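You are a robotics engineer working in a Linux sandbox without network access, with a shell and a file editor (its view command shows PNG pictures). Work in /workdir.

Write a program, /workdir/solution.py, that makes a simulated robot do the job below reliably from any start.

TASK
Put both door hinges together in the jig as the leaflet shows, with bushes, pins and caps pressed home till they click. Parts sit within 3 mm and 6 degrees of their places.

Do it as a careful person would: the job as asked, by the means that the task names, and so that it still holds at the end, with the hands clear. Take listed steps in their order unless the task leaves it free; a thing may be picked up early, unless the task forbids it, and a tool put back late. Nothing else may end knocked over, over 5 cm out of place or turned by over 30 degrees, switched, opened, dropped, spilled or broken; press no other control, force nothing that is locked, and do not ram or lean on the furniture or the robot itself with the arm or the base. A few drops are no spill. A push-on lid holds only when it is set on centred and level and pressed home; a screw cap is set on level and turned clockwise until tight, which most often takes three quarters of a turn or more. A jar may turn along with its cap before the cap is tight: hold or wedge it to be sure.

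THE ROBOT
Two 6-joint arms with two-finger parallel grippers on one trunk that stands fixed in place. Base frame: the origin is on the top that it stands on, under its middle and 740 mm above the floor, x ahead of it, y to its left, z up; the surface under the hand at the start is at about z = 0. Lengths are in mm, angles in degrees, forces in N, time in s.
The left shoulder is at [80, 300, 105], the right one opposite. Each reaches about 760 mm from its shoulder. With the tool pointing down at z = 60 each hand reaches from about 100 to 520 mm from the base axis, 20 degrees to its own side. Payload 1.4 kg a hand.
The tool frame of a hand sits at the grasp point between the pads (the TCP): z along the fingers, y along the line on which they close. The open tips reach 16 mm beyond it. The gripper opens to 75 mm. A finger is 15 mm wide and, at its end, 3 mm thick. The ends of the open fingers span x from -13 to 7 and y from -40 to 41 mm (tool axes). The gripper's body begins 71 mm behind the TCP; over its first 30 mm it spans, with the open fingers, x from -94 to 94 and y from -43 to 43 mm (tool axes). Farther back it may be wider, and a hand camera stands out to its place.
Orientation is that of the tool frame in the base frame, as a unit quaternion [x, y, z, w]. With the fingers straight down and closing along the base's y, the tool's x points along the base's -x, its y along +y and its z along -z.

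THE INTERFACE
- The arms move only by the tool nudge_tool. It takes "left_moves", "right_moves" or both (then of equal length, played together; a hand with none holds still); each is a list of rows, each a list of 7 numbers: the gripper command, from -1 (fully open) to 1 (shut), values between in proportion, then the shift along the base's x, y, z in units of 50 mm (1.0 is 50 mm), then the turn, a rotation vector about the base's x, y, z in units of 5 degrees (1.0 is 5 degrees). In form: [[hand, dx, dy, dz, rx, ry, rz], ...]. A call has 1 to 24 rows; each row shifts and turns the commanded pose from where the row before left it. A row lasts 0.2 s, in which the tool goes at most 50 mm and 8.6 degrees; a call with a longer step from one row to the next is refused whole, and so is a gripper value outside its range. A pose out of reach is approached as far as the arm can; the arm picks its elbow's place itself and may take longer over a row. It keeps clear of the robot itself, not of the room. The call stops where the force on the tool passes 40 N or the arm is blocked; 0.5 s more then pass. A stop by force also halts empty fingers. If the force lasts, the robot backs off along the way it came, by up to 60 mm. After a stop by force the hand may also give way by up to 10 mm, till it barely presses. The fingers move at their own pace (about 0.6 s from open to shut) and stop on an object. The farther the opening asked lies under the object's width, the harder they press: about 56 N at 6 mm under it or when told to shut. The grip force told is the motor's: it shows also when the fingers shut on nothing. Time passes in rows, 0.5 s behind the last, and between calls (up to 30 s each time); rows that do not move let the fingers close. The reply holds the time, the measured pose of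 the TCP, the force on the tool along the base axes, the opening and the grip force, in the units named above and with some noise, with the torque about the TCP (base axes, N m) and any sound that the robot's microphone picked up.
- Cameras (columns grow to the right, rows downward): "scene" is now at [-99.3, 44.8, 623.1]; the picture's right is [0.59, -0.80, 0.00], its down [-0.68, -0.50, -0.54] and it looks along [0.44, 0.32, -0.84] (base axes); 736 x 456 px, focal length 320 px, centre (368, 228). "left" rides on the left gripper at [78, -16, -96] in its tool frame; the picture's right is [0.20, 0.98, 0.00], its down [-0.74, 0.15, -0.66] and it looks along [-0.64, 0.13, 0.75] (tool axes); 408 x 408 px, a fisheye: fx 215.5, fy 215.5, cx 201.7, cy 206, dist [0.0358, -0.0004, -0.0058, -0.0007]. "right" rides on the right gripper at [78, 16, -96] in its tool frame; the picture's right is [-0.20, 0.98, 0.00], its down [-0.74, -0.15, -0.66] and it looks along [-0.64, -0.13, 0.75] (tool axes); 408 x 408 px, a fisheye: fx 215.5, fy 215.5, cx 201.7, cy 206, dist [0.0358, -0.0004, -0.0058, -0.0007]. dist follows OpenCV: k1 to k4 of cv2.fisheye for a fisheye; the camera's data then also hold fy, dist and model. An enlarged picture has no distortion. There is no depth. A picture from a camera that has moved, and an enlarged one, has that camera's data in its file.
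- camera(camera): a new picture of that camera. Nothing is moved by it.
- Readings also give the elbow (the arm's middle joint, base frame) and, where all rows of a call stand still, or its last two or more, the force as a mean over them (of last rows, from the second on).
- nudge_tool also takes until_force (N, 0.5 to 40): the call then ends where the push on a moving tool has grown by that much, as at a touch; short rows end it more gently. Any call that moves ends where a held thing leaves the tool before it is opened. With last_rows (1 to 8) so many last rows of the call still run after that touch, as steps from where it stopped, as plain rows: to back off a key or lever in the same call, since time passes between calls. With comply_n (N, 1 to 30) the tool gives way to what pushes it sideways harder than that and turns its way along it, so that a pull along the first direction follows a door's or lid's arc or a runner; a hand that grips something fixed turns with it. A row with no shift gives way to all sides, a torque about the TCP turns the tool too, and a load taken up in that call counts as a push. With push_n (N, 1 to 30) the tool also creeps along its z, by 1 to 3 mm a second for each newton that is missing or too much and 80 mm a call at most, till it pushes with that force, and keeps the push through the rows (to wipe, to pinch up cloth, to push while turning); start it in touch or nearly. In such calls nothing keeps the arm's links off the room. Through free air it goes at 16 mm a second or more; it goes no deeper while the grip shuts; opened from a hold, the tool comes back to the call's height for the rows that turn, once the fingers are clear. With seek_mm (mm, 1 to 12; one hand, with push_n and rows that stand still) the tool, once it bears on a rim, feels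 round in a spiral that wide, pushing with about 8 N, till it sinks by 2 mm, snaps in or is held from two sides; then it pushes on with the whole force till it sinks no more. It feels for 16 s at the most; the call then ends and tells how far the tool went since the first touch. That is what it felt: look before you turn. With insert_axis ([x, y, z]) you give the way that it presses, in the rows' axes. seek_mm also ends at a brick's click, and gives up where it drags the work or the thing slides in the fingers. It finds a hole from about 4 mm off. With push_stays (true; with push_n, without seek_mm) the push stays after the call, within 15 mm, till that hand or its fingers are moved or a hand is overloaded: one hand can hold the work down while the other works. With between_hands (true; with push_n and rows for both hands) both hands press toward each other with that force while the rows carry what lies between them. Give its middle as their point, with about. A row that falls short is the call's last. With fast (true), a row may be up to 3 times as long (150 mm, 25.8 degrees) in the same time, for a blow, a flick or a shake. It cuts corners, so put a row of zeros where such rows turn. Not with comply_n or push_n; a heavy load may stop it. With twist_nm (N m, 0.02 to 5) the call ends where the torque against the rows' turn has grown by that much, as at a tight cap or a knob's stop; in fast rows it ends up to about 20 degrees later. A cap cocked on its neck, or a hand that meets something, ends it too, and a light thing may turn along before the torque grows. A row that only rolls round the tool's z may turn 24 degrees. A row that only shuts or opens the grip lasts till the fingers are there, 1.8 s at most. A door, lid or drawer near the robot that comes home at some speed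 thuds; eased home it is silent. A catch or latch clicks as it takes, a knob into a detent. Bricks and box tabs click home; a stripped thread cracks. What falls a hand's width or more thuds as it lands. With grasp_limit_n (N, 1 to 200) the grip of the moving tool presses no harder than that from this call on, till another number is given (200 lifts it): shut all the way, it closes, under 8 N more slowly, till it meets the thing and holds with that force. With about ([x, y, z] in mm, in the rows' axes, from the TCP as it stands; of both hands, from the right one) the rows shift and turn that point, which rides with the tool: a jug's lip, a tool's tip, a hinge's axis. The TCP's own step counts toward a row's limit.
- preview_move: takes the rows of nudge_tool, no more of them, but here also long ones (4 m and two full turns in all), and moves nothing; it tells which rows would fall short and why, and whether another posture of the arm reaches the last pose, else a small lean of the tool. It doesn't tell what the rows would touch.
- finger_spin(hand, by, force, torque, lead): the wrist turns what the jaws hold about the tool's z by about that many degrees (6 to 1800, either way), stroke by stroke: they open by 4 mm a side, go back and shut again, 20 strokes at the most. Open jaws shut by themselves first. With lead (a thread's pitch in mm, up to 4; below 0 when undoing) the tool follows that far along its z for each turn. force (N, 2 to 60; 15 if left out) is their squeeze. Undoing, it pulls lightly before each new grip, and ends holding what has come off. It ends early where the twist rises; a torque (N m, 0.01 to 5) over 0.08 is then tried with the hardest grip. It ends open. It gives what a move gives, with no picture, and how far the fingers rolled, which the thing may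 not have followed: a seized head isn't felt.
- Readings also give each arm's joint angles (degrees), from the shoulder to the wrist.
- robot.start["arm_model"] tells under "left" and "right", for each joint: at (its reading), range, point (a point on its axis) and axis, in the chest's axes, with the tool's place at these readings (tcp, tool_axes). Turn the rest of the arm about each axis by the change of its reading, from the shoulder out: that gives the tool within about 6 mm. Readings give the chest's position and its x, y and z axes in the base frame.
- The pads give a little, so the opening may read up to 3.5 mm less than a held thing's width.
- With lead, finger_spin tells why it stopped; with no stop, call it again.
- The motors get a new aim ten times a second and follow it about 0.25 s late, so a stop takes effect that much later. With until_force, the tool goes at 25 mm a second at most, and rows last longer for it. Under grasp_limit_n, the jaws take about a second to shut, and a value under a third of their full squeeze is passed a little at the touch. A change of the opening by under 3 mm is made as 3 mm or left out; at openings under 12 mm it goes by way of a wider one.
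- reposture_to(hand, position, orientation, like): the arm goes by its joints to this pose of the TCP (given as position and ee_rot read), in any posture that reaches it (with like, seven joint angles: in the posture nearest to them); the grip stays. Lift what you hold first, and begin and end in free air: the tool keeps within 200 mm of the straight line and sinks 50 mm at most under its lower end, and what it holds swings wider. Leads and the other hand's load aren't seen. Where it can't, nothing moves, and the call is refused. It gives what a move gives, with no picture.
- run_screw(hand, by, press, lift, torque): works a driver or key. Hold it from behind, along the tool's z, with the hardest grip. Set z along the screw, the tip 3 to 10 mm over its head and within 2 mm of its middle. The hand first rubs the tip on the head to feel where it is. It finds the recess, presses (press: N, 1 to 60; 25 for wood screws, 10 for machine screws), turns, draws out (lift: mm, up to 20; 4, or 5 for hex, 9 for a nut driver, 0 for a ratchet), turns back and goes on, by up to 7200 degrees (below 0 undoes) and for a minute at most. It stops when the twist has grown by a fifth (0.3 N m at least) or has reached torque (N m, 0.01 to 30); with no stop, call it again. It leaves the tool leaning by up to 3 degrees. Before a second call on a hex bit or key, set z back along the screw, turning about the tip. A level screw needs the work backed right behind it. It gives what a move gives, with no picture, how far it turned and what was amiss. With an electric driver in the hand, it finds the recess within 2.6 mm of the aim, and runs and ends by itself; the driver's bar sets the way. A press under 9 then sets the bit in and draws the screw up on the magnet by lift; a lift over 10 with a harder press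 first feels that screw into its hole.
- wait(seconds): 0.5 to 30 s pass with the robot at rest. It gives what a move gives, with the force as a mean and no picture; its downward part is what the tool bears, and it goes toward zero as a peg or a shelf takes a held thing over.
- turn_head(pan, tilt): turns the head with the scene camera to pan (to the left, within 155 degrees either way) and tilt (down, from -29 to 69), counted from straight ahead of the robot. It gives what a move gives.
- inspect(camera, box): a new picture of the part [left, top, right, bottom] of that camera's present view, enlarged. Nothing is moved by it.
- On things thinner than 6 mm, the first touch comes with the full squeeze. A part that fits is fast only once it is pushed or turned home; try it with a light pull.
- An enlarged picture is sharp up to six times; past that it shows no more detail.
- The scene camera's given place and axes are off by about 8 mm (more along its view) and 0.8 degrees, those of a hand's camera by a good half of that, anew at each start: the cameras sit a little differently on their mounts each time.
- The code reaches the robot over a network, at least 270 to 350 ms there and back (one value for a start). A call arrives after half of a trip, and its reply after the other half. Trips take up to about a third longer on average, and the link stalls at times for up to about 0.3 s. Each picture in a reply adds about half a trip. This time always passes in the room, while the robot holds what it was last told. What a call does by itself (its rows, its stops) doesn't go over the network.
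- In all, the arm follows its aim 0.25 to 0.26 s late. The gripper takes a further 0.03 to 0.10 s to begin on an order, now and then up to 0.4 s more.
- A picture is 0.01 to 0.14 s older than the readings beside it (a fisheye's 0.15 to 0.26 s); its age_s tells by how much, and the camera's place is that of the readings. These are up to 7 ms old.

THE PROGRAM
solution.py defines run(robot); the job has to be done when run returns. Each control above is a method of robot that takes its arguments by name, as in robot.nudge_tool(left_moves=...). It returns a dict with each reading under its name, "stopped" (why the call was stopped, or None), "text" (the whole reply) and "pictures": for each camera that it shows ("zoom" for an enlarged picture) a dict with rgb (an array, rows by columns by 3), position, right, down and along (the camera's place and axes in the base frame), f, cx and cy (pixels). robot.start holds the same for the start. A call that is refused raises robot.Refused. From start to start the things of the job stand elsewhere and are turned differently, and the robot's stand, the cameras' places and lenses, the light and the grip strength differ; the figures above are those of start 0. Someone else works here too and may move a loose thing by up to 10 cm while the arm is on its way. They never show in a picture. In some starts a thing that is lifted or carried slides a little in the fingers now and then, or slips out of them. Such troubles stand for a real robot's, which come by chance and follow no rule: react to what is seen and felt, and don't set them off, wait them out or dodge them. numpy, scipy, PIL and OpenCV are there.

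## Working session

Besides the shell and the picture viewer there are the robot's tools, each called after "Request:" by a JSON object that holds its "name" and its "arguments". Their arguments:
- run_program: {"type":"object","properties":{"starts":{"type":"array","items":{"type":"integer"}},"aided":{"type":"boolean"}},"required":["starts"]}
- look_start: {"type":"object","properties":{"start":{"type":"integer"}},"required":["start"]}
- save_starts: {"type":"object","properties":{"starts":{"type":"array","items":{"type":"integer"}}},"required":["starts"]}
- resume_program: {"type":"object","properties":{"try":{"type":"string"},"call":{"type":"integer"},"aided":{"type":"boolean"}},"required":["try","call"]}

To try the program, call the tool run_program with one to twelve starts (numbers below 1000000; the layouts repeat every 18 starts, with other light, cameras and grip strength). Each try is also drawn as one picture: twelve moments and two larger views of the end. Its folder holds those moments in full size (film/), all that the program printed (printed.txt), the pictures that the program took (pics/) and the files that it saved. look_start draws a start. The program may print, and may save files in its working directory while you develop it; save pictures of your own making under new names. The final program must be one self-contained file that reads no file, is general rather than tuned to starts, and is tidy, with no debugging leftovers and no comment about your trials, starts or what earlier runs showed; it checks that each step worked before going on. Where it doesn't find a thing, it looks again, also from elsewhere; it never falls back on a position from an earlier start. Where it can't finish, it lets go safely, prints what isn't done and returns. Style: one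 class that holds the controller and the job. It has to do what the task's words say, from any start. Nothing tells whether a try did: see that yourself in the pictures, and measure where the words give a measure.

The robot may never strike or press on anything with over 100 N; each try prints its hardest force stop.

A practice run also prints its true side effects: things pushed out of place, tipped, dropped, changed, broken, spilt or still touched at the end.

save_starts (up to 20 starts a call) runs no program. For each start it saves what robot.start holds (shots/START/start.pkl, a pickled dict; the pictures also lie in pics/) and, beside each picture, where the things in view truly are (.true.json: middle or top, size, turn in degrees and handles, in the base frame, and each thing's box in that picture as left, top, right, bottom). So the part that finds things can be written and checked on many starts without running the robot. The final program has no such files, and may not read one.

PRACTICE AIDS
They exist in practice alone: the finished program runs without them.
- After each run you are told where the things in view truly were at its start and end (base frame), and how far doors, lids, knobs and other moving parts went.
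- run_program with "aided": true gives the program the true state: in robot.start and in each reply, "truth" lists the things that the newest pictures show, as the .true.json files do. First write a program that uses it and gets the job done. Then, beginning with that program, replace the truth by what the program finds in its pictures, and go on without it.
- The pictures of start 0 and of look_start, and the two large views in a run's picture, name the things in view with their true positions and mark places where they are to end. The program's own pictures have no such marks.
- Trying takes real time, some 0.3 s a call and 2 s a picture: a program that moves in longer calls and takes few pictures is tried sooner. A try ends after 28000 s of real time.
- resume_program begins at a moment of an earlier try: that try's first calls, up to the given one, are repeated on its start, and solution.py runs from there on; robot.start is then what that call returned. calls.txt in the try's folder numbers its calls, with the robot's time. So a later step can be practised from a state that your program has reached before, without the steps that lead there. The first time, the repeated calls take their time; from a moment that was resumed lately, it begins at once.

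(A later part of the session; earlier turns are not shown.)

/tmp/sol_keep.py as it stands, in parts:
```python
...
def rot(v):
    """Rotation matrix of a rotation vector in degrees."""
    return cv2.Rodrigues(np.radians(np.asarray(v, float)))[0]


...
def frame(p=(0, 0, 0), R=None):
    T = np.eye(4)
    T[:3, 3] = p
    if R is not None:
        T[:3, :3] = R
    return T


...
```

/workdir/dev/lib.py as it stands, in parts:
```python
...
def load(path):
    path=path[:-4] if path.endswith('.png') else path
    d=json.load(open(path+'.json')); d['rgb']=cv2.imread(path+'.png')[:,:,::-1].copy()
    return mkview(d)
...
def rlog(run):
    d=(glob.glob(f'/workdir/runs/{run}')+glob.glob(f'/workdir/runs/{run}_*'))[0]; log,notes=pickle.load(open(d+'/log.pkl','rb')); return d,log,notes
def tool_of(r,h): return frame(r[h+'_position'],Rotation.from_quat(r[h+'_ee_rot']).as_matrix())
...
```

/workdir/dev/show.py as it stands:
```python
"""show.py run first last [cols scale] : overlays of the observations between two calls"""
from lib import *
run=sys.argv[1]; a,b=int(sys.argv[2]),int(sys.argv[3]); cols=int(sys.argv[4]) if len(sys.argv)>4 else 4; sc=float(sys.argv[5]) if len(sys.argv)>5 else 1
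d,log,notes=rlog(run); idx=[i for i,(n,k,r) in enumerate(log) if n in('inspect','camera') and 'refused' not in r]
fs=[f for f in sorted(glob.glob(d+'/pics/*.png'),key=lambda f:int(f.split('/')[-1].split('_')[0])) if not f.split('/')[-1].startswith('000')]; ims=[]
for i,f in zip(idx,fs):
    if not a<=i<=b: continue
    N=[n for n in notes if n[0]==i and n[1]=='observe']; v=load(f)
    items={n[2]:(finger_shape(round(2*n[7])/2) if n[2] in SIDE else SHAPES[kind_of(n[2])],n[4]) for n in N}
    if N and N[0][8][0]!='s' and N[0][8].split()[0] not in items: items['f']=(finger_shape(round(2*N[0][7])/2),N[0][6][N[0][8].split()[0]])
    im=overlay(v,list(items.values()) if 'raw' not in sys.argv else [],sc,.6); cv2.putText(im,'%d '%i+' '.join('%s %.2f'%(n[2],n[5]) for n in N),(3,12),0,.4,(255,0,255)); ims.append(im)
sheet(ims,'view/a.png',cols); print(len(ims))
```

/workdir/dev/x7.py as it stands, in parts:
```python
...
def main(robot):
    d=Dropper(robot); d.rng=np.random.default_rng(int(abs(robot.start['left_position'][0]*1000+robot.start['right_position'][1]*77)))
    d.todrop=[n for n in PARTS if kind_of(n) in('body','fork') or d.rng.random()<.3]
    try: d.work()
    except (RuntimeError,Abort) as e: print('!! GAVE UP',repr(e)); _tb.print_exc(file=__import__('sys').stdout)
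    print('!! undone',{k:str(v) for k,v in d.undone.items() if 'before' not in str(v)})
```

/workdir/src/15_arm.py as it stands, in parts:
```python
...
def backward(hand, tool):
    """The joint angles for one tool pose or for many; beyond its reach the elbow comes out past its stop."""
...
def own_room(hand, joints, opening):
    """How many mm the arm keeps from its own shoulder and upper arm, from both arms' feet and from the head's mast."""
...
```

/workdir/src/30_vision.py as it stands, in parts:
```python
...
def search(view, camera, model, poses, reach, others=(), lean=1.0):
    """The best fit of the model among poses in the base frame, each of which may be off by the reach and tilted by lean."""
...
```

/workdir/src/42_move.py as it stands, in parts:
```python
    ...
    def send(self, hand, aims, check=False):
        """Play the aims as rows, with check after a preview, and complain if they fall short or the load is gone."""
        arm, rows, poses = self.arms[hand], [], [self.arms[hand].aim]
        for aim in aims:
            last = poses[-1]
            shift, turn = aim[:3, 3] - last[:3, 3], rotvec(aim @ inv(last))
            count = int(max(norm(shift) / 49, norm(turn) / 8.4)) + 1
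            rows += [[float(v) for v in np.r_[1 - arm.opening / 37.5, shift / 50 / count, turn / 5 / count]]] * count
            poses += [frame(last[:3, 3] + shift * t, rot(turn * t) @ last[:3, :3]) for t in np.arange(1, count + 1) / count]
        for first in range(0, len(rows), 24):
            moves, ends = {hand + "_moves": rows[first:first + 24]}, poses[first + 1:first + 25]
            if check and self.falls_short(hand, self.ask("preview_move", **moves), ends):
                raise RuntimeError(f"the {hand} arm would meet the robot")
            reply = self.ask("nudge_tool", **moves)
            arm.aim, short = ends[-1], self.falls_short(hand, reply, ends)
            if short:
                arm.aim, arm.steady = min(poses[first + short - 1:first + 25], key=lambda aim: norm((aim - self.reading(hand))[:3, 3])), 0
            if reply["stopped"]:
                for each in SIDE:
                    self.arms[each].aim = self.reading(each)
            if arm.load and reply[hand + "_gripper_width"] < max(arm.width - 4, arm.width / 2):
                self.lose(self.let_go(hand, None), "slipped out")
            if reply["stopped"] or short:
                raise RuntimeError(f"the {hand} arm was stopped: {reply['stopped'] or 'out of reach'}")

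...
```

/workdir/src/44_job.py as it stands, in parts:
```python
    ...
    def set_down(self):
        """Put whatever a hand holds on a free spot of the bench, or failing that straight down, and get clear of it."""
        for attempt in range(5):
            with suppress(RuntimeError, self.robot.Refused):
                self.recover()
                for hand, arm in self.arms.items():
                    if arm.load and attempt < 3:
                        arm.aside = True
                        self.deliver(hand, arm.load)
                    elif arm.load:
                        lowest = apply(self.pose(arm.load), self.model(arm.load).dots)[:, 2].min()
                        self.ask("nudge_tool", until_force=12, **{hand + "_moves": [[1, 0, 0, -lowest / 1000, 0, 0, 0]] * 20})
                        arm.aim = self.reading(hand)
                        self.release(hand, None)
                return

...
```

View /workdir/view/a.png

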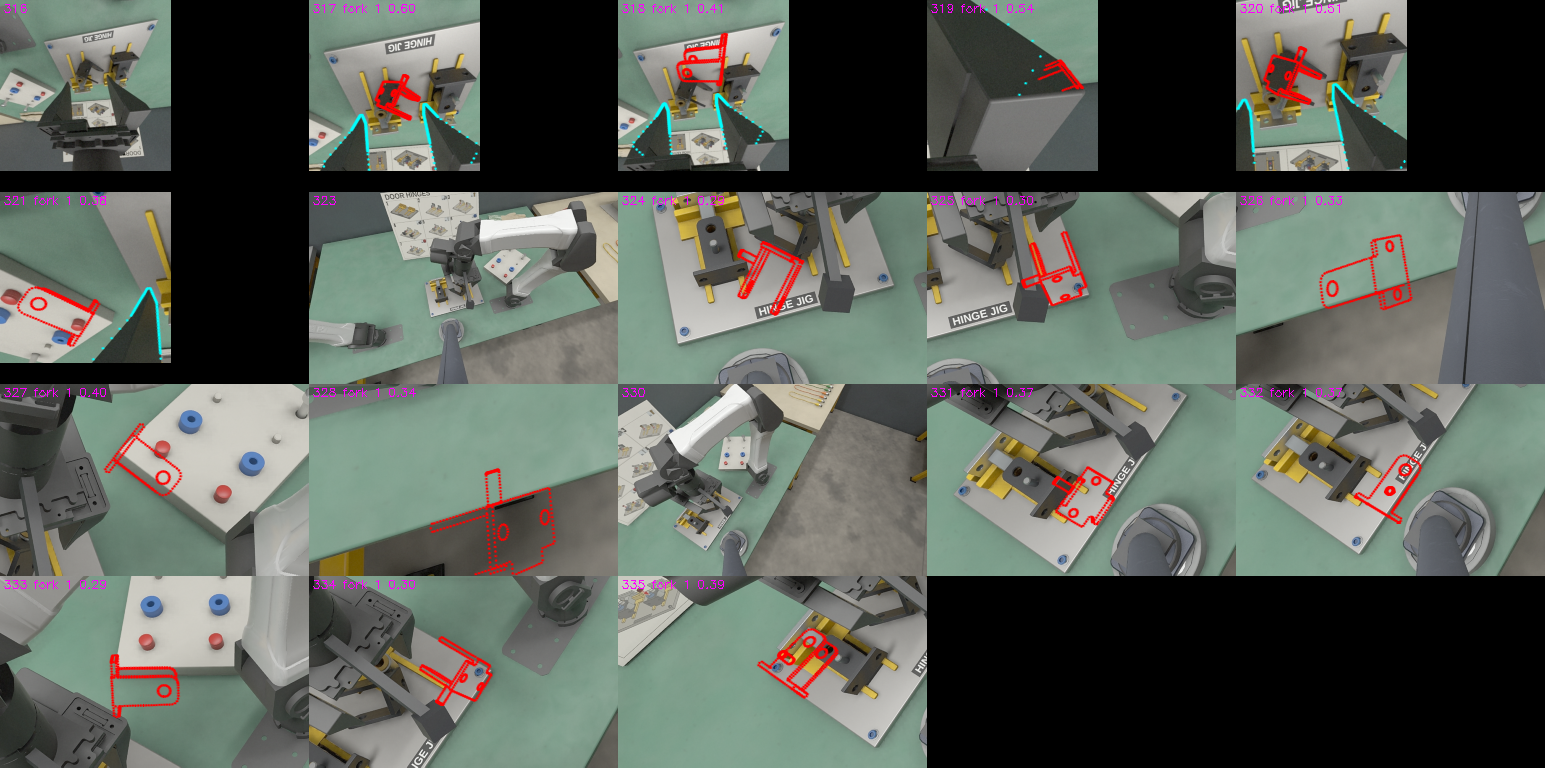

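```bash
cd /workdir/dev && python3 - <<'E'
from lib import *
d,log,notes=rlog('038_start37'); idx=[i for i,(nm,k,r) in enumerate(log) if nm in('inspect','camera') and 'refused' not in r]
fs=[f for f in sorted(glob.glob(d+'/pics/*.png'),key=lambda f:int(f.split('/')[-1].split('_')[0])) if not f.split('/')[-1].startswith('000')]; F=dict(zip(idx,fs))
a=[cv2.resize(cv2.imread(F[c]),(600,600),interpolation=cv2.INTER_CUBIC) for c in (317,338)]
d,log,notes=rlog('038_start36'); idx=[i for i,(nm,k,r) in enumerate(log) if nm in('inspect','camera') and 'refused' not in r]
fs=[f for f in sorted(glob.glob(d+'/pics/*.png'),key=lambda f:int(f.split('/')[-1].split('_')[0])) if not f.split('/')[-1].startswith('000')]; F=dict(zip(idx,fs))
print([i for i in idx if 95<i<160])
b=[cv2.resize(cv2.imread(F[c]),(600,600),interpolation=cv2.INTER_CUBIC) for c in (124,151)]
cv2.imwrite('/workdir/view/a.png',np.vstack([np.hstack(a),np.hstack(b)]))
E
sed -n '/#97 /,/#158 /p' ../runs/038_start36/log.txt | cut -c1-150
```

```text
[100, 101, 104, 105, 108, 110, 118, 123, 124, 127, 128, 131, 133, 142, 147, 150, 151, 154, 155, 158, 159]
#97 !! body 1 the body 1 slipped out
#100 seek body 1
   #101 see body 1    found 0.69 n 293 holes 0.76 surprise -1.0 [381.01 269.29  -5.27]
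   #105 see body 1    found 0.71 n 286 holes 0.45 surprise -1.0 [383.06 268.87  -2.16]
#105 pick body 1 left 10.627354562064346 6.1 [0. 0. 0.]
   #108 see body 1    found 0.68 n 271 holes 0.82 surprise  6.9 [ 1.72  1.08 -3.01 -0.01  0.51 -0.03]
   #110 see left      found 0.64 n 116 holes 0.33 surprise 15.0 [ 1.26 -0.37 -1.28 -0.22  0.   -0.06]
   #110 see body 1    found 0.55 n 285 holes 0.69 surprise  6.4 [-0.51 -0.2  -1.63 -0.02 -0.14 -0.3 ]
   #110 see body 1    found 0.64 n 291 holes 0.72 surprise  0.6 [ 0.2  -0.29 -2.   -0.02 -1.12 -0.52]
#111 settle [0.53 1.28 1.24]
#112 settle [0.6  1.29 1.36]
#113 settle [0.6  1.2  1.36]
#114 settle [0.6  1.2  1.46]
#115 gripped 6.6 [-0.84  0.45 -1.51  0.13  0.06 -0.19]
   #118 see body 1    found 0.73 n 234 holes 0.77 surprise  6.3 [-1.75  0.19  0.43 -0.27  0.14 -0.6 ]
#118 deliver body 1
#120 !! body 1 the body 1 slipped out
#123 seek body 1
   #124 see body 1    found 0.80 n 178 holes 0.67 surprise -1.0 [253.52 362.88  29.86]
   #128 see body 1    found 0.78 n 233 holes 0.66 surprise -1.0 [256.83 365.4   33.23]
#128 pick body 1 left 58.917828031996955 6.1 [ 90.    -0.   155.88]
   #131 see body 1    found 0.80 n 187 holes 0.50 surprise  2.9 [-0.63  2.07  4.5   0.12  1.4  -1.17]
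   #133 see left      found 0.83 n  86 holes 0.33 surprise  2.9 [ 0.62 -0.08 -0.51 -0.01 -0.03  0.16]
   #133 see body 1    found 0.63 n 187 holes 0.57 surprise 11.5 [-1.58  0.06 -0.64  0.02  0.33 -0.16]
   #133 see body 1    found 0.79 n 187 holes 0.51 surprise  2.9 [-3.45 -0.58 -0.05 -0.85  3.98 -0.71]
#134 settle [-3.35 20.13 41.96]
#135 settle [-3.82 21.08 41.67]
#135 !! body 1 the left hand met something
#136 pick body 1 right 50.12148904828594 6.1 [ 0. 30.  0.]
   #142 see right     found 0.77 n 180 holes 0.33 surprise 12.8 [ 4.56 -4.82 -2.36  0.69  0.45  0.89]
#142 pick body 1 right 66.58008920033265 6.1 [ 0. 30.  0.]
   #147 see body 1    found 0.36 n 297 holes 0.30 surprise  8.2 [ 2.41 -7.48 17.92 -5.9   0.44 -7.03]
   #147 see body 1    found 0.43 n 274 holes 0.33 surprise  4.6 [ -2.78  -8.86  10.43  -6.64   3.14 -10.05]
#147 !! body 1 the body 1 isn't where it was
#150 seek body 1
   #151 see body 1    found 0.76 n 218 holes 0.63 surprise -1.0 [267.69 318.29  29.  ]
#151 !! body 1 the body 1 can't be taken where it seems to lie
#154 seek body 1
   #155 see body 1    found 0.70 n 239 holes 0.55 surprise -1.0 [267.82 317.82  29.43]
#155 !! body 1 the body 1 can't be taken where it seems to lie
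#158 seek body 1
```

View /workdir/view/a.png

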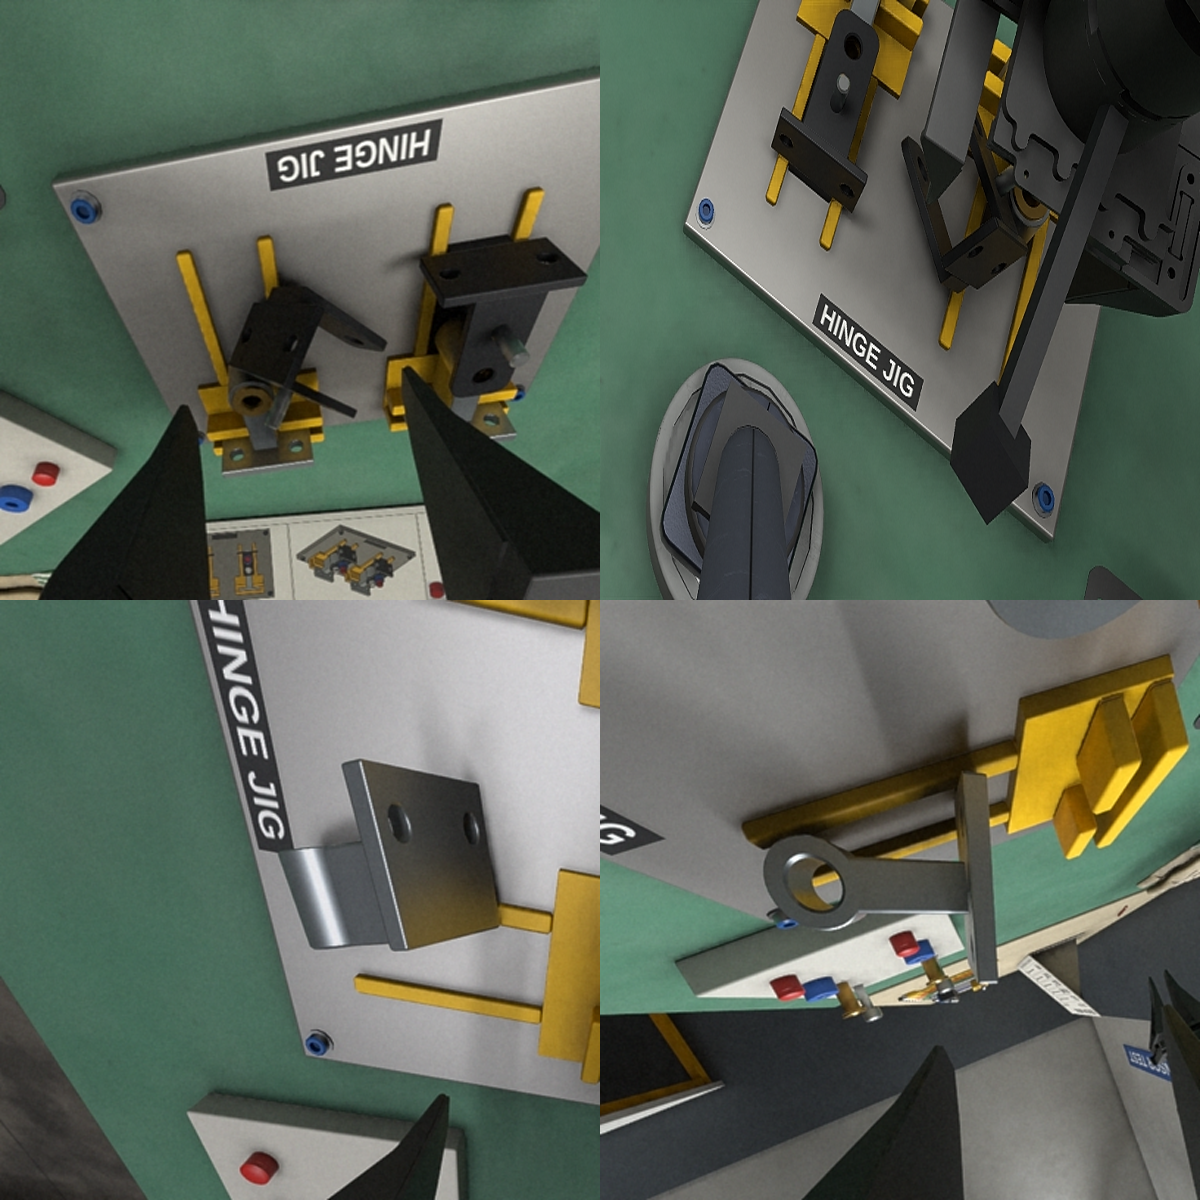

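```bash
cd /workdir/dev && python3 - <<'E'
from lib import *
for run,cs in (('038_start36',(129,130,132,134,135)),('038_start47',(225,226,227,228,229))):
    d,log,notes=rlog(run)
    for c in cs:
        n,k,r=log[c]
        if 'text' in r: print(run,c,n,len(list(k.values())[0]) if n in('nudge_tool','preview_move') else '',r['text'][:160].replace('\n',' | '), r.get('left_position'), r.get('left_ft_force'), r.get('left_joint angles'))
E
sed -n '/#112 pick/,/#289 /p' ../runs/038_start47/log.txt | grep -v "see jig" | cut -c1-130 | awk 'NR<16 || NR>100' | head -90
```

```text
038_start36 129 preview_move 21 every row is in reach None None None
038_start36 130 nudge_tool 21 clock: 238.2 | left_position: [231.6, 305.6, 81.3] | left_ee_rot: [0.605, 0.714, 0.089, -0.341] | left_ft_force: [-3.2, 1.6, 0.2] | left_moment: [-0.01, -0.05, 0.03] | le [231.6, 305.6, 81.3] [-3.2, 1.6, 0.2] [26.9, 15.1, 0.0, 117.4, 85.2, 108.1, -47.4]
038_start36 132 nudge_tool 2 clock: 240.6 | left_position: [231.0, 308.3, 79.9] | left_ee_rot: [0.605, 0.707, 0.091, -0.355] | left_ft_force: [3.4, -4.0, 14.8] | left_moment: [0.03, -0.11, 0.0] | lef [231.0, 308.3, 79.9] [3.4, -4.0, 14.8] [26.6, 16.3, 0.0, 117.6, 85.5, 108.8, -47.6]
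038_start36 134 nudge_tool 9 clock: 244.2 | left_position: [227.4, 321.6, 80.5] | left_ee_rot: [0.613, 0.689, 0.086, -0.377] | left_ft_force: [4.7, -5.0, 17.5] | left_moment: [0.08, -0.17, -0.05] | l [227.4, 321.6, 80.5] [4.7, -5.0, 17.5] [25.0, 16.2, 0.0, 119.6, 85.7, 110.6, -50.5]
038_start36 135 nudge_tool 11 clock: 247.5 | left_position: [227.1, 322.5, 79.9] | left_ee_rot: [0.614, 0.687, 0.086, -0.379] | left_ft_force: [5.1, -3.8, 18.2] | left_moment: [0.06, -0.13, -0.03] | l [227.1, 322.5, 79.9] [5.1, -3.8, 18.2] [25.0, 16.3, 0.0, 119.8, 85.7, 110.8, -50.6]
038_start47 225 nudge_tool 2 clock: 444.1 | left_position: [164.2, 388.3, 87.9] | left_ee_rot: [0.71, -0.672, 0.154, 0.146] | left_ft_force: [-0.7, -1.4, -3.4] | left_moment: [0.06, 0.08, 0.01] | lef [164.2, 388.3, 87.9] [-0.7, -1.4, -3.4] [-63.4, -2.6, 0.0, 124.6, 79.6, 78.2, 27.5]
038_start47 226 nudge_tool 2 clock: 445.4 | left_position: [164.2, 388.4, 87.8] | left_ee_rot: [0.71, -0.672, 0.153, 0.147] | left_ft_force: [-0.8, -2.3, -3.4] | left_moment: [0.08, 0.05, 0.01] | lef [164.2, 388.4, 87.8] [-0.8, -2.3, -3.4] [-63.4, -2.5, 0.0, 124.5, 79.7, 78.3, 27.5]
038_start47 227 inspect  2.32 times; it has an f, cx and cy of its own None None None
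038_start47 228 nudge_tool 2 clock: 447.9 | left_position: [164.8, 388.3, 88.1] | left_ee_rot: [0.71, -0.672, 0.152, 0.145] | left_ft_force: [0.7, 0.4, -2.5] | left_moment: [0.15, 0.12, 0.01] | left_ [164.8, 388.3, 88.1] [0.7, 0.4, -2.5] [-63.2, -2.7, 0.0, 124.5, 79.6, 78.2, 27.6]
038_start47 229 nudge_tool 2 clock: 449.2 | left_position: [164.3, 388.7, 87.5] | left_ee_rot: [0.709, -0.673, 0.153, 0.146] | left_ft_force: [-0.5, -0.4, -1.6] | left_moment: [0.1, 0.03, 0.04] | lef [164.3, 388.7, 87.5] [-0.5, -0.4, -1.6] [-63.4, -2.5, 0.0, 124.5, 79.6, 78.3, 27.4]
#112 pick body 1 left 32.18501853076073 6.1 [ 0. 30.  0.]
   #115 see body 1    found 0.64 n 271 holes 0.61 surprise  4.3 [ 1.58 -0.8  -0.73 -2.6   0.05  1.7 ]
   #117 see left      found 0.67 n  81 holes 0.33 surprise  6.0 [ 1.11 -0.28 -0.98 -0.11 -0.03  0.02]
   #117 see body 1    found 0.63 n 251 holes 0.66 surprise 16.1 [ 0.35 -0.44 -1.18  0.41  0.16 -0.66]
#118 settle [ 0.07 -1.06 -1.43]
#119 settle [ 0.18 -0.35 -0.83]
#120 gripped 6.8 [-0.08  0.71 -0.21  0.12  0.03  0.18]
   #123 see body 1    found 0.62 n 229 holes 0.41 surprise  8.5 [0.73 0.37 2.53 0.09 1.24 0.1 ]
#123 deliver body 1
   #128 see body 1    found 0.74 n 228 holes 0.76 surprise  6.0 [-0.35  0.11  0.04 -0.28  0.08 -0.13]
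#128 off seat [ 6.2  -8.39 50.22] 4.766651619426082 in hand [ -0.32 -48.77  50.89   0.09 -28.58   0.01]
#129 settle [5.04 3.52 4.83]
#130 settle [3.47 2.89 4.73]
#131 settle [3.18 2.35 5.09]
#132 settle [2.81 2.58 5.39]
   #214 see body 1    found 0.69 n 229 holes 0.78 surprise  1.3 [ 0.03  0.12  0.07  0.01 -0.15 -0.  ]
#214 deliver body 1
   #217 see body 1    found 0.75 n 229 holes 0.76 surprise  0.1 [0.01 0.03 0.16 0.01 0.03 0.  ]
#217 off seat [ 6.14 -5.77 45.28] 4.029979248864433 in hand [ -0.33 -48.75  50.98   0.25 -28.82   0.09]
#218 settle [3.71 0.35 2.77]
#219 settle [3.63 1.14 3.44]
#220 settle [3.87 1.92 3.87]
#221 settle [4.24 2.64 4.24]
   #222 see body 1    found 0.72 n 229 holes 0.73 surprise  0.0 [ 0.01  0.01  0.14 -0.01 -0.01  0.  ]
#222 off seat [ 7.65 -5.69 23.91] 4.5590008378353515 in hand [ -0.32 -48.75  50.96   0.25 -28.83   0.09]
#223 settle [4.08 2.42 4.45]
#224 settle [4.23 2.52 4.65]
#225 settle [4.07 2.62 4.85]
#226 settle [4.03 2.72 4.75]
   #227 see body 1    found 0.73 n 228 holes 0.75 surprise  0.1 [ 0.02  0.01  0.13 -0.01 -0.02  0.02]
#227 off seat [ 8.05 -5.46 24.41] 4.597328019812408 in hand [ -0.33 -48.75  50.93   0.25 -28.85   0.09]
#228 settle [4.39 3.06 5.15]
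#229 settle [4.18 3.21 4.67]
#229 !! body 1 the left hand met something
   #231 see body 1    found 0.69 n 228 holes 0.79 surprise  1.1 [-0.02  0.09  0.14 -0.03 -0.02  0.06]
#231 deliver body 1
   #234 see body 1    found 0.74 n 228 holes 0.77 surprise  0.1 [ 0.01  0.01  0.13  0.01  0.04 -0.01]
#234 off seat [10.63 -6.91 45.08] 4.909487333993273 in hand [ -0.31 -48.74  50.94   0.25 -28.83   0.08]
#235 settle [4.1  2.64 3.68]
#236 settle [4.55 3.81 3.84]
#236 !! body 1 the left hand met something
   #238 see body 1    found 0.69 n 229 holes 0.78 surprise  0.6 [ 0.01  0.08  0.13 -0.02 -0.01  0.04]
#238 deliver body 1
   #241 see body 1    found 0.75 n 228 holes 0.76 surprise  0.1 [0.01 0.01 0.14 0.02 0.02 0.01]
#241 off seat [ 9.59 -6.56 44.98] 4.849717462390696 in hand [ -0.31 -48.73  50.94   0.24 -28.82   0.08]
#242 settle [4.4  4.28 5.41]
#243 settle [3.65 3.16 4.65]
#244 settle [3.27 3.28 4.85]
#245 settle [2.61 1.64 4.32]
   #246 see body 1    found 0.70 n 229 holes 0.74 surprise  0.1 [-0.06 -0.01  0.09 -0.01  0.09  0.  ]
#246 off seat [ 6.08 -4.38 24.04] 4.14401012185366 in hand [ -0.23 -48.74  50.92   0.25 -28.74   0.08]
#247 settle [3.3  1.3  4.81]
#248 settle [3.74 2.09 5.25]
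#249 settle [3.8  2.25 5.3 ]
#250 settle [3.28 2.37 5.46]
   #251 see body 1    found 0.72 n 228 holes 0.75 surprise  0.1 [ 0.09  0.01  0.07  0.01 -0.15  0.01]
#251 off seat [ 7.76 -4.48 24.88] 4.571002709253407 in hand [ -0.33 -48.74  50.9    0.25 -28.88   0.08]
#252 settle [3.49 2.61 5.07]
#253 settle [3.39 2.61 5.07]
#254 settle [3.4  2.9  5.06]
#255 settle [3.74 2.92 4.36]
   #256 see body 1    found 0.71 n 228 holes 0.74 surprise  0.1 [ 0.03  0.01  0.1   0.   -0.05  0.03]
#256 off seat [ 7.51 -4.52 23.89] 4.295642642679263 in hand [ -0.35 -48.74  50.89   0.25 -28.92   0.07]
#257 feed 1.2 lag 5.5 [4.   0.83 5.52] [1.8, 2.6, 2.0]
#258 feed 2.4 lag 4.9 [3.51 0.79 4.87] [-0.1, -2.1, -2.8]
#259 feed 3.6 lag 5.1 [2.98 0.24 5.06] [0.9, -3.3, -4.5]
#260 feed 0 lag 5.1 [ 2.47 -1.01  5.1 ] [-0.6, -3.6, -3.3]
#263 settle [3.69 2.41 5.47]
#264 settle [3.94 2.25 5.69]
#264 !! body 1 the left hand met something
   #266 see body 1    found 0.70 n 229 holes 0.78 surprise  0.6 [-0.04  0.08  0.13 -0.01  0.06  0.04]
#266 deliver body 1
   #269 see body 1    found 0.74 n 228 holes 0.76 surprise  0.0 [ 0.01 -0.01  0.08  0.01  0.02 -0.01]
#269 off seat [10.73 -7.42 45.59] 4.721308824937025 in hand [ -0.3  -48.73  50.89   0.24 -28.84   0.07]
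#270 settle [2.57 2.19 3.85]
#271 settle [3.05 2.92 4.03]
#272 settle [3.84 4.02 4.63]
#272 !! body 1 the left hand met something
   #274 see body 1    found 0.69 n 229 holes 0.78 surprise  0.5 [-0.01  0.06  0.11 -0.04 -0.    0.04]
#274 deliver body 1
   #277 see body 1    found 0.74 n 228 holes 0.76 surprise  0.0 [ 0.01 -0.    0.08  0.01  0.01 -0.01]
#277 off seat [10.68 -7.19 46.21] 4.715868338861798 in hand [ -0.29 -48.73  50.89   0.24 -28.83   0.07]
#278 settle [3.56 3.28 5.46]
#279 settle [3.33 2.81 4.85]
#280 settle [3.48 2.71 4.95]
#281 settle [3.38 2.61 5.05]
   #282 see body 1    found 0.73 n 228 holes 0.73 surprise  0.0 [ 0.03 -0.01  0.07 -0.01 -0.04  0.  ]
#282 off seat [ 8.37 -5.2  24.66] 4.271893595417038 in hand [ -0.3  -48.73  50.86   0.24 -28.87   0.07]
#283 settle [3.18 2.24 5.95]
#284 settle [3.18 2.14 5.75]
```

```bash
cd /workdir/dev && python3 - <<'E'
from lib import *
d,log,notes=rlog('038_start47')
for c in (216,218,219,220,221,223,226,229,235,236):
    n,k,r=log[c]
    if 'left_position' in r:
        T=frame(r['left_position'],Rotation.from_quat(r['left_ee_rot']).as_matrix()); q=backward('left',T)
        print(c,q.round(1),own_room('left',q,6.8).round(1),[l for l in r['text'].split('\n') if not l.startswith(('left_','right_','chest','head','clock'))], np.array(k['left_moves'])[:,1:].sum(0).round(2)*(50,50,50,5,5,5))
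E
sed -n '/#128 off/,/#145 /p' ../runs/038_start47/log.txt | cut -c1-130 | head -20; grep -n "" ../runs/038_start47/log.txt | sed -n '1,3p'; python3 show.py 038_start47 222 228 2 1.2
```

```text
216 [ 63.3  -3.4  31.   84.8 -12.1 -27.5] 55.0 ['left hand out of reach, approached as far as the arm can: row 3 (row 3: joint 4 at its end (1 is at the shoulder); short by 3.0 mm and 1.0 degrees)', "left joints allow a turn about the tool's z of: [70.0, 0.0]"] [-2.   -1.   13.5  -4.2   0.15 -2.05]
218 [ 63.3  -2.4  35.4  79.3 -12.  -27.8] 55.4 ["left joints allow a turn about the tool's z of: [150.0, -70.0]"] [ -4.5  -2.  -26.5   0.3   0.9  -0.4]
219 [ 63.6  -2.4  35.1  79.4 -12.  -27.2] 55.5 ["left joints allow a turn about the tool's z of: [140.0, -70.0]"] [ 1.   3.5  4.   0.4 -0.1  0. ]
220 [ 63.1  -2.5  34.9  79.5 -11.8 -27.5] 56.3 ["left joints allow a turn about the tool's z of: [140.0, -70.0]"] [ 0.5   0.5   0.    0.2  -0.   -0.15]
221 [ 63.5  -2.4  34.7  79.5 -11.8 -27.7] 56.4 ["left joints allow a turn about the tool's z of: [140.0, -70.0]"] [ 0.5   0.5   0.    0.05 -0.15  0.25]
223 [ 63.5  -2.5  34.7  79.6 -11.8 -27.5] 56.3 ["left joints allow a turn about the tool's z of: [140.0, -70.0]"] [-0.    0.5  -0.    0.1   0.1  -0.05]
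226 [ 63.4  -2.5  34.6  79.6 -11.7 -27.5] 56.4 ["left joints allow a turn about the tool's z of: [140.0, -60.0]"] [-0.   -0.   -0.   -0.05 -0.    0.  ]
229 [ 63.4  -2.5  34.6  79.5 -11.7 -27.3] 56.3 ["left joints allow a turn about the tool's z of: [140.0, -70.0]"] [-0.    0.   -0.    0.05  0.05 -0.05]
235 [ 63.2  -2.5  34.9  79.3 -11.7 -27.9] 56.3 ["left joints allow a turn about the tool's z of: [150.0, -70.0]"] [ -2.5   -3.5  -26.    -0.2    0.45  -0.15]
236 [ 63.5  -2.2  34.6  79.4 -11.7 -27.8] 56.5 ["left joints allow a turn about the tool's z of: [140.0, -70.0]"] [ 2.    3.    4.5   0.2  -0.35  0.25]
#128 off seat [ 6.2  -8.39 50.22] 4.766651619426082 in hand [ -0.32 -48.77  50.89   0.09 -28.58   0.01]
#129 settle [5.04 3.52 4.83]
#130 settle [3.47 2.89 4.73]
#131 settle [3.18 2.35 5.09]
#132 settle [2.81 2.58 5.39]
   #133 see jig       found 0.75 n 261 holes 0.33 surprise  4.9 [ 1.36  1.21 -1.03  0.31 -0.17 -0.09]
   #133 see body 1    found 0.68 n 229 holes 0.73 surprise  1.3 [-0.05  0.09  0.02 -0.11 -0.03  0.  ]
#133 off seat [ 6.29 -4.31 25.06] 4.4087206266890675 in hand [ -0.27 -48.76  50.9    0.14 -28.59   0.02]
#134 settle [2.42 0.69 5.96]
#135 settle [2.41 0.84 5.12]
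#136 settle [2.22 1.79 5.27]
#137 settle [1.86 1.95 4.76]
   #138 see jig       found 0.78 n 260 holes 0.33 surprise  4.5 [ 0.7   0.3  -0.53  0.1  -0.03  0.11]
   #138 see body 1    found 0.70 n 230 holes 0.76 surprise  1.0 [-0.07  0.03 -0.02 -0.12  0.02 -0.03]
#138 off seat [ 5.32 -2.93 24.57] 3.3623929101334613 in hand [ -0.22 -48.76  50.92   0.18 -28.57   0.05]
#139 settle [2.55 1.47 4.48]
#140 settle [2.36 1.62 4.57]
#141 settle [2.08 1.2  4.54]
#142 settle [2.18 1.31 4.85]
   #143 see jig       found 0.77 n 260 holes 0.33 surprise  3.4 [-0.58  0.24  0.2   0.08  0.14  0.01]
1:   #3 see jig       found 0.76 n 1279 holes 0.33 surprise -1.0 [230.22 295.68  11.28]
2:   #3 see leaflet   found 0.78 n 158 holes 0.33 surprise -1.0 [-146.4   398.35  -24.86]
3:   #4 see board     found 0.09 n 655 holes 0.15 surprise -1.0 [  51.14 -384.1    12.13]
2
```

View /workdir/view/a.png

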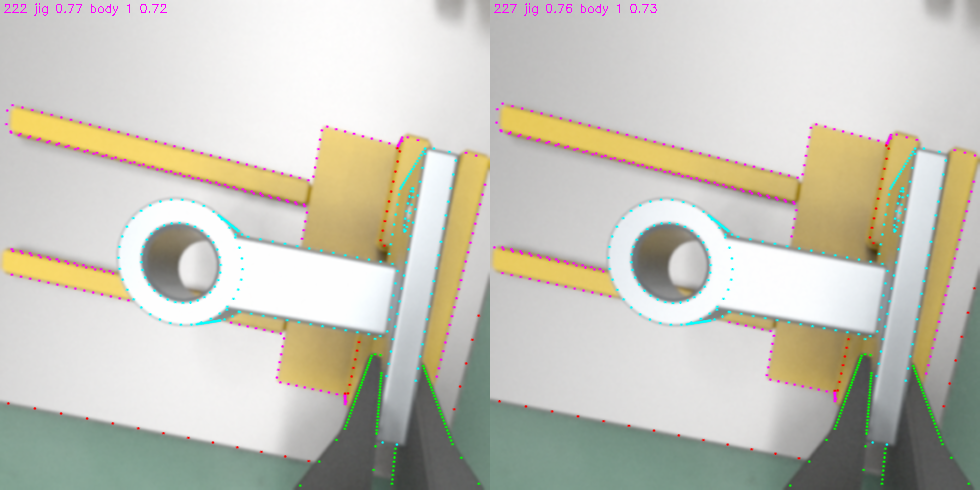

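```bash
cd /workdir/dev && cat replay.py | head -30; python3 - <<'E'
from lib import *
d,log,notes=rlog('038_start47')
aim=None
for c in range(0,146):
    n,k,r=log[c]
    if 'left_position' in r:
        T=frame(r['left_position'],Rotation.from_quat(r['left_ee_rot']).as_matrix()); q=backward('left',T)
        if aim is None: aim=T
        if n=='nudge_tool' and 'left_moves' in k:
            for row in k['left_moves']: aim=frame(aim[:3,3]+50*np.array(row[1:4]),rot(5*np.array(row[4:]))@aim[:3,:3])
            ex=[l[:130] for l in r['text'].split('\n') if not l.startswith(('left_','right_','chest','head','clock','left joints'))]
            if c>105 or ex: print(c,q.round(1),(backward('left',aim)-q).round(1),ex,r['stopped'])
E
```

```text
"""state(run, call): the controller as it was when that call had returned and the next was about to be made (or at the end), with today's code."""
from lib import *
import io,contextlib,os
for _f in ['']: exec(compile('\n'.join(open(f).read() for f in sorted(glob.glob('/workdir/src/4*.py'))),'job','exec'))
class Stop(BaseException): pass
class Fake:
    class Refused(Exception): pass
    def __init__(s,run,upto):
        s.d,s.rec,_=rlog(run); s.upto=upto; s.log=[0]
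        s.fs=[f for f in sorted(glob.glob(s.d+'/pics/*.png'),key=lambda f:int(f.split('/')[-1].split('_')[0])) if not f.split('/')[-1].startswith('000')]
        s.fs=dict(zip([i for i,x in enumerate(s.rec) if x[0]=='inspect' and 'refused' not in x[2]],s.fs))
        s.start=dict(s.rec[0][2]); s.start['pictures']={c:{**p,'rgb':cv2.imread(s.d+'/pics/000_%s.png'%c)[:,:,::-1]} for c,p in s.start['pictures'].items()}
    def note(s,*a): pass
    def __getattr__(s,name):
        def call(**k):
            i=len(s.log)
            if i>s.upto or i>=len(s.rec): raise Stop()
            n,kk,r=s.rec[i]; assert n==name,(i,n,name); s.log.append(0)
            if 'refused' in r: raise s.Refused(r['refused'])
            if n=='inspect': r={**r,'pictures':{'zoom':{**r['pictures']['zoom'],'rgb':cv2.imread(s.fs[i])[:,:,::-1]}}}
            return r
        return call
def state(run,upto):
    cache='/tmp/state_%s_%d.pkl'%(run,upto); r=Fake(run,upto)
    if not os.path.exists(cache):
        ns={'__name__':'old'}; exec(compile(open(r.d+'/solution.py').read(),'old','exec'),ns); d=ns['Dev'](r)
        with contextlib.redirect_stdout(io.StringIO()):
            try: d.work()
            except (Stop,ns['Abort'],RuntimeError): pass
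            except AssertionError as e: print('DIVERGED',e,file=sys.stderr)
110 [-54.2  -8.9  23.7  45.1   6.6 -12.4] [-0.4  0.7 -0.7 -0.5  0.4  0. ] [] None
114 [-80.7   6.1  26.2  66.2  62.4 -78.4] [-0.7  0.6 -0.4  0.6  0.9 -0.9] [] None
116 [-79.8   4.   34.9  50.7  62.  -71.2] [ 0.2 -0.3  0.4 -0.3 -0.4  0.2] [] None
118 [-79.3   7.1  36.3  47.2  62.  -71.6] [ 0.   0.4  0.2  0.2  0.  -0.5] [] None
119 [-79.3   6.9  36.2  47.6  61.9 -71.3] [-0.1 -0.5 -0.8  0.8 -0.2 -0.4] [] None
120 [-79.3   7.   36.   47.9  61.9 -71.4] [-0.  -0.6 -0.6  0.5 -0.2 -0.3] [] None
121 [-79.3   4.8  33.1  53.   62.1 -71.1] [-0.3 -1.2 -1.4  0.9  2.8 -0.6] [] None
122 [-79.    0.2  21.6  68.5  62.1 -70.4] [-0.6 -0.9 -1.9  1.6  3.  -1. ] [] None
125 [ 47.7 -36.1  20.8  62.   -0.9 -85.9] [ 0.8 -0.8 -0.7 -2.6 -1.6  0.1] [] None
127 [ 61.8  -4.9  30.1  85.2 -11.7 -28.1] [ 1.5  4.3  1.2  4.2 -3.4  4.3] ['left hand out of reach, approached as far as the arm can: row 13 (row 13: joint 4 at its end (1 is at the shoulder); short by 7.0 '] None
129 [ 62.1  -3.7  34.7  79.  -10.8 -28.4] [ 1.7  4.8  0.3  4.1 -2.5  4.5] [] None
130 [ 62.6  -3.3  34.8  79.5 -10.9 -27.9] [ 1.4  4.6  0.2  4.8 -3.1  4.2] [] None
131 [ 62.6  -3.1  34.7  79.7 -11.  -27.8] [ 1.5  4.6  0.1  4.7 -3.1  4.3] [] None
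132 [ 62.9  -3.2  34.7  79.8 -11.4 -27.5] [ 1.3  4.8  0.3  4.9 -2.9  4.1] [] None
134 [ 63.1  -2.7  34.7  80.2 -11.3 -27.3] [ 1.4  4.7 -0.3  4.6 -2.8  4. ] [] None
135 [ 63.2  -2.3  34.7  80.2 -11.4 -27.3] [ 1.4  4.5 -0.2  4.2 -2.9  4.3] [] None
136 [ 63.6  -2.4  34.7  80.1 -11.6 -27. ] [ 1.1  4.7 -0.2  4.4 -2.8  4.2] [] None
137 [ 63.4  -2.   34.6  80.1 -11.5 -26.9] [ 0.8  4.5 -0.   4.5 -3.   4.2] [] None
139 [ 63.3  -1.7  34.6  80.1 -11.6 -26.9] [ 0.9  4.2  0.1  4.3 -2.8  4.3] [] None
140 [ 63.4  -1.7  34.5  80.1 -11.6 -26.8] [ 1.2  4.2  0.3  4.3 -2.7  4.4] [] None
141 [ 63.5  -2.   34.7  80.  -11.6 -26.6] [ 1.1  4.5  0.3  4.4 -2.8  4.2] [] None
142 [ 63.3  -2.1  34.6  80.  -11.6 -26.9] [ 1.2  4.6 -0.1  4.5 -2.7  4.5] [] None
144 [ 63.2  -1.7  35.7  78.4 -11.9 -26.8] [ 1.2  5.2  0.8  3.3 -2.2  4.4] [] None
145 [ 63.1  -1.2  35.7  78.5 -12.  -26.8] [ 1.6  4.7 -0.4  3.8 -1.7  4.4] [] None
```

```bash
cd /workdir/dev && python3 - <<'E'
from lib import *
import re,collections
cnt=collections.Counter()
for d in sorted(glob.glob('/workdir/runs/0[23]*_start*')):
    try: log,_=pickle.load(open(d+'/log.pkl','rb'))
    except Exception as e: continue
    for c,(n,k,r) in enumerate(log):
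        t=r.get('text','')
        if 'short by' in t or 'out of reach' in t:
            m=re.search(r'\(row \d+: (.*?)short by ([\d.]+) mm and ([\d.]+)',t)
            why=re.sub(r'[\d.]+','N',m[1]) if m else t[-200:]
            cnt[n,why]+=1
            if m and 'its end' in m[1]: print(d.split('/')[-1],c,n,m[1][:8],m[2],m[3],end=' | ')
print(); 
for k,v in cnt.items(): print(k,v)
d,log,notes=rlog('038_start47'); print(log[126][2]['text']); print(log[127][2]['text'][-500:])
E
```

```text
038_start47 126 preview_move joint 4  6.0 5.0 | 038_start47 127 nudge_tool joint 4  7.0 5.0 | 038_start47 216 nudge_tool joint 4  3.0 1.0 | 
('nudge_tool', "the arm would meet the robot's body; ") 16
('preview_move', "the arm would meet the robot's body; ") 74
('preview_move', 'the arm would meet the other arm; ') 7
('preview_move', "the arm can't take that pose from this posture; ") 7
('preview_move', 'joint N at its end (N is at the shoulder); ') 1
('nudge_tool', 'joint N at its end (N is at the shoulder); ') 2
left hand would fall short: row 13 (row 13: joint 4 at its end (1 is at the shoulder); short by 6.0 mm and 5.0 degrees; no clear posture reaches the last pose from here; it does with the tool turned by [0.0, -13.0, 8.0] degrees about the base axes)
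nd 5.0 degrees)
right_position: [433.8, -439.4, 150.8]
right_ee_rot: [0.171, 0.96, -0.042, 0.216]
right_ft_force: [0.4, -0.1, -0.3]
right_moment: [0.01, 0.0, -0.02]
right_gripper_width: 75.1
right_grip_force: 0.1
right_joint angles: [-20.3, 14.2, 0.0, 83.7, 56.7, 90.4, -0.2]
right_elbow: [140.1, -329.0, 361.0]
left joints allow a turn about the tool's z of: [70.0, 0.0]
chest position: [-0.1, -0.1, 105.1]
chest axes: [[1.0, 0.0, 0.0], [0.0, 1.0, 0.0], [0.0, 0.0, 1.0]]
head pan, tilt: [24.3, 64.1]
```

```bash
cd /workdir/dev && python3 - <<'E'
from lib import *
d,log,notes=rlog('038_start47'); am=log[0][2]['arm_model']['left']
print({k:(v if k!='joints' else [(j['at'],j['range']) for j in v]) for k,v in am.items()} if isinstance(am,dict) else am)
Q={'left':[],'right':[]}
for d in sorted(glob.glob('/workdir/runs/0[23]*_start*')):
    try: log,_=pickle.load(open(d+'/log.pkl','rb'))
    except Exception as e: continue
    for n,k,r in log:
        if n=='nudge_tool' and 'left_position' in r:
            for h in Q:
                if h+'_moves' in k: Q[h].append(r[h+'_joint angles'])
for h in Q:
    q=np.array(Q[h]); print(h,q.min(0),q.max(0)); print(np.sort(q[:,4])[::-1][:400:20])
E
```

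```text
{'at': [-62.06, 21.7, 0.0, 81.1, 76.81, 90.72, -61.73], 'range': [[-148.0, 173.0], [-88.0, 118.0], [0.0, 0.0], [2.0, 175.0], [-88.0, 88.0], [2.0, 178.0], [-118.0, 118.0]], 'point': [[60.0, 300.0, -40.9], [69.4, 317.7, 0.0], [69.4, 317.7, 0.0], [115.1, 403.9, 245.3], [233.3, 626.7, 249.6], [252.0, 662.1, 175.9], [233.2, 627.6, 140.3]], 'axis': [[0.0, 0.0, -1.0], [-0.8835, 0.4685, 0.0], [0.0, 0.0, 0.0], [-0.8835, 0.4685, 0.0], [-0.8835, 0.4685, 0.0], [0.4685, 0.8834, 0.0069], [0.0079, -0.012, 0.9999]], 'slides': [False, False, False, False, False, False, False], 'tcp': [188.2, 628.9, 9.6], 'tool_axes': [[-1.0, -0.0059, 0.0078], [-0.0058, 0.9999, 0.012], [-0.0079, 0.012, -0.9999]]}
left [-133.7  -65.2    0.    32.7  -32.5   14.6 -112.8] [166.4  53.    0.  149.6  87.1 152.4 117.6]
[87.1 85.5 83.6 82.  80.7 80.3 80.2 80.  79.8 79.6 79.4 79.1 78.8 78.6 78.4 78.2 77.8 77.4 77.2 76.9]
right [-141.4  -61.1    0.    29.2  -49.1   25.2 -114.1] [158.8  55.6   0.  158.8  87.3 149.4 115.4]
[87.3 84.5 83.  81.9 81.4 80.7 80.1 79.9 79.5 79.1 78.6 78.1 77.8 77.5 77.4 77.1 76.9 76.7 76.6 76.5]
```

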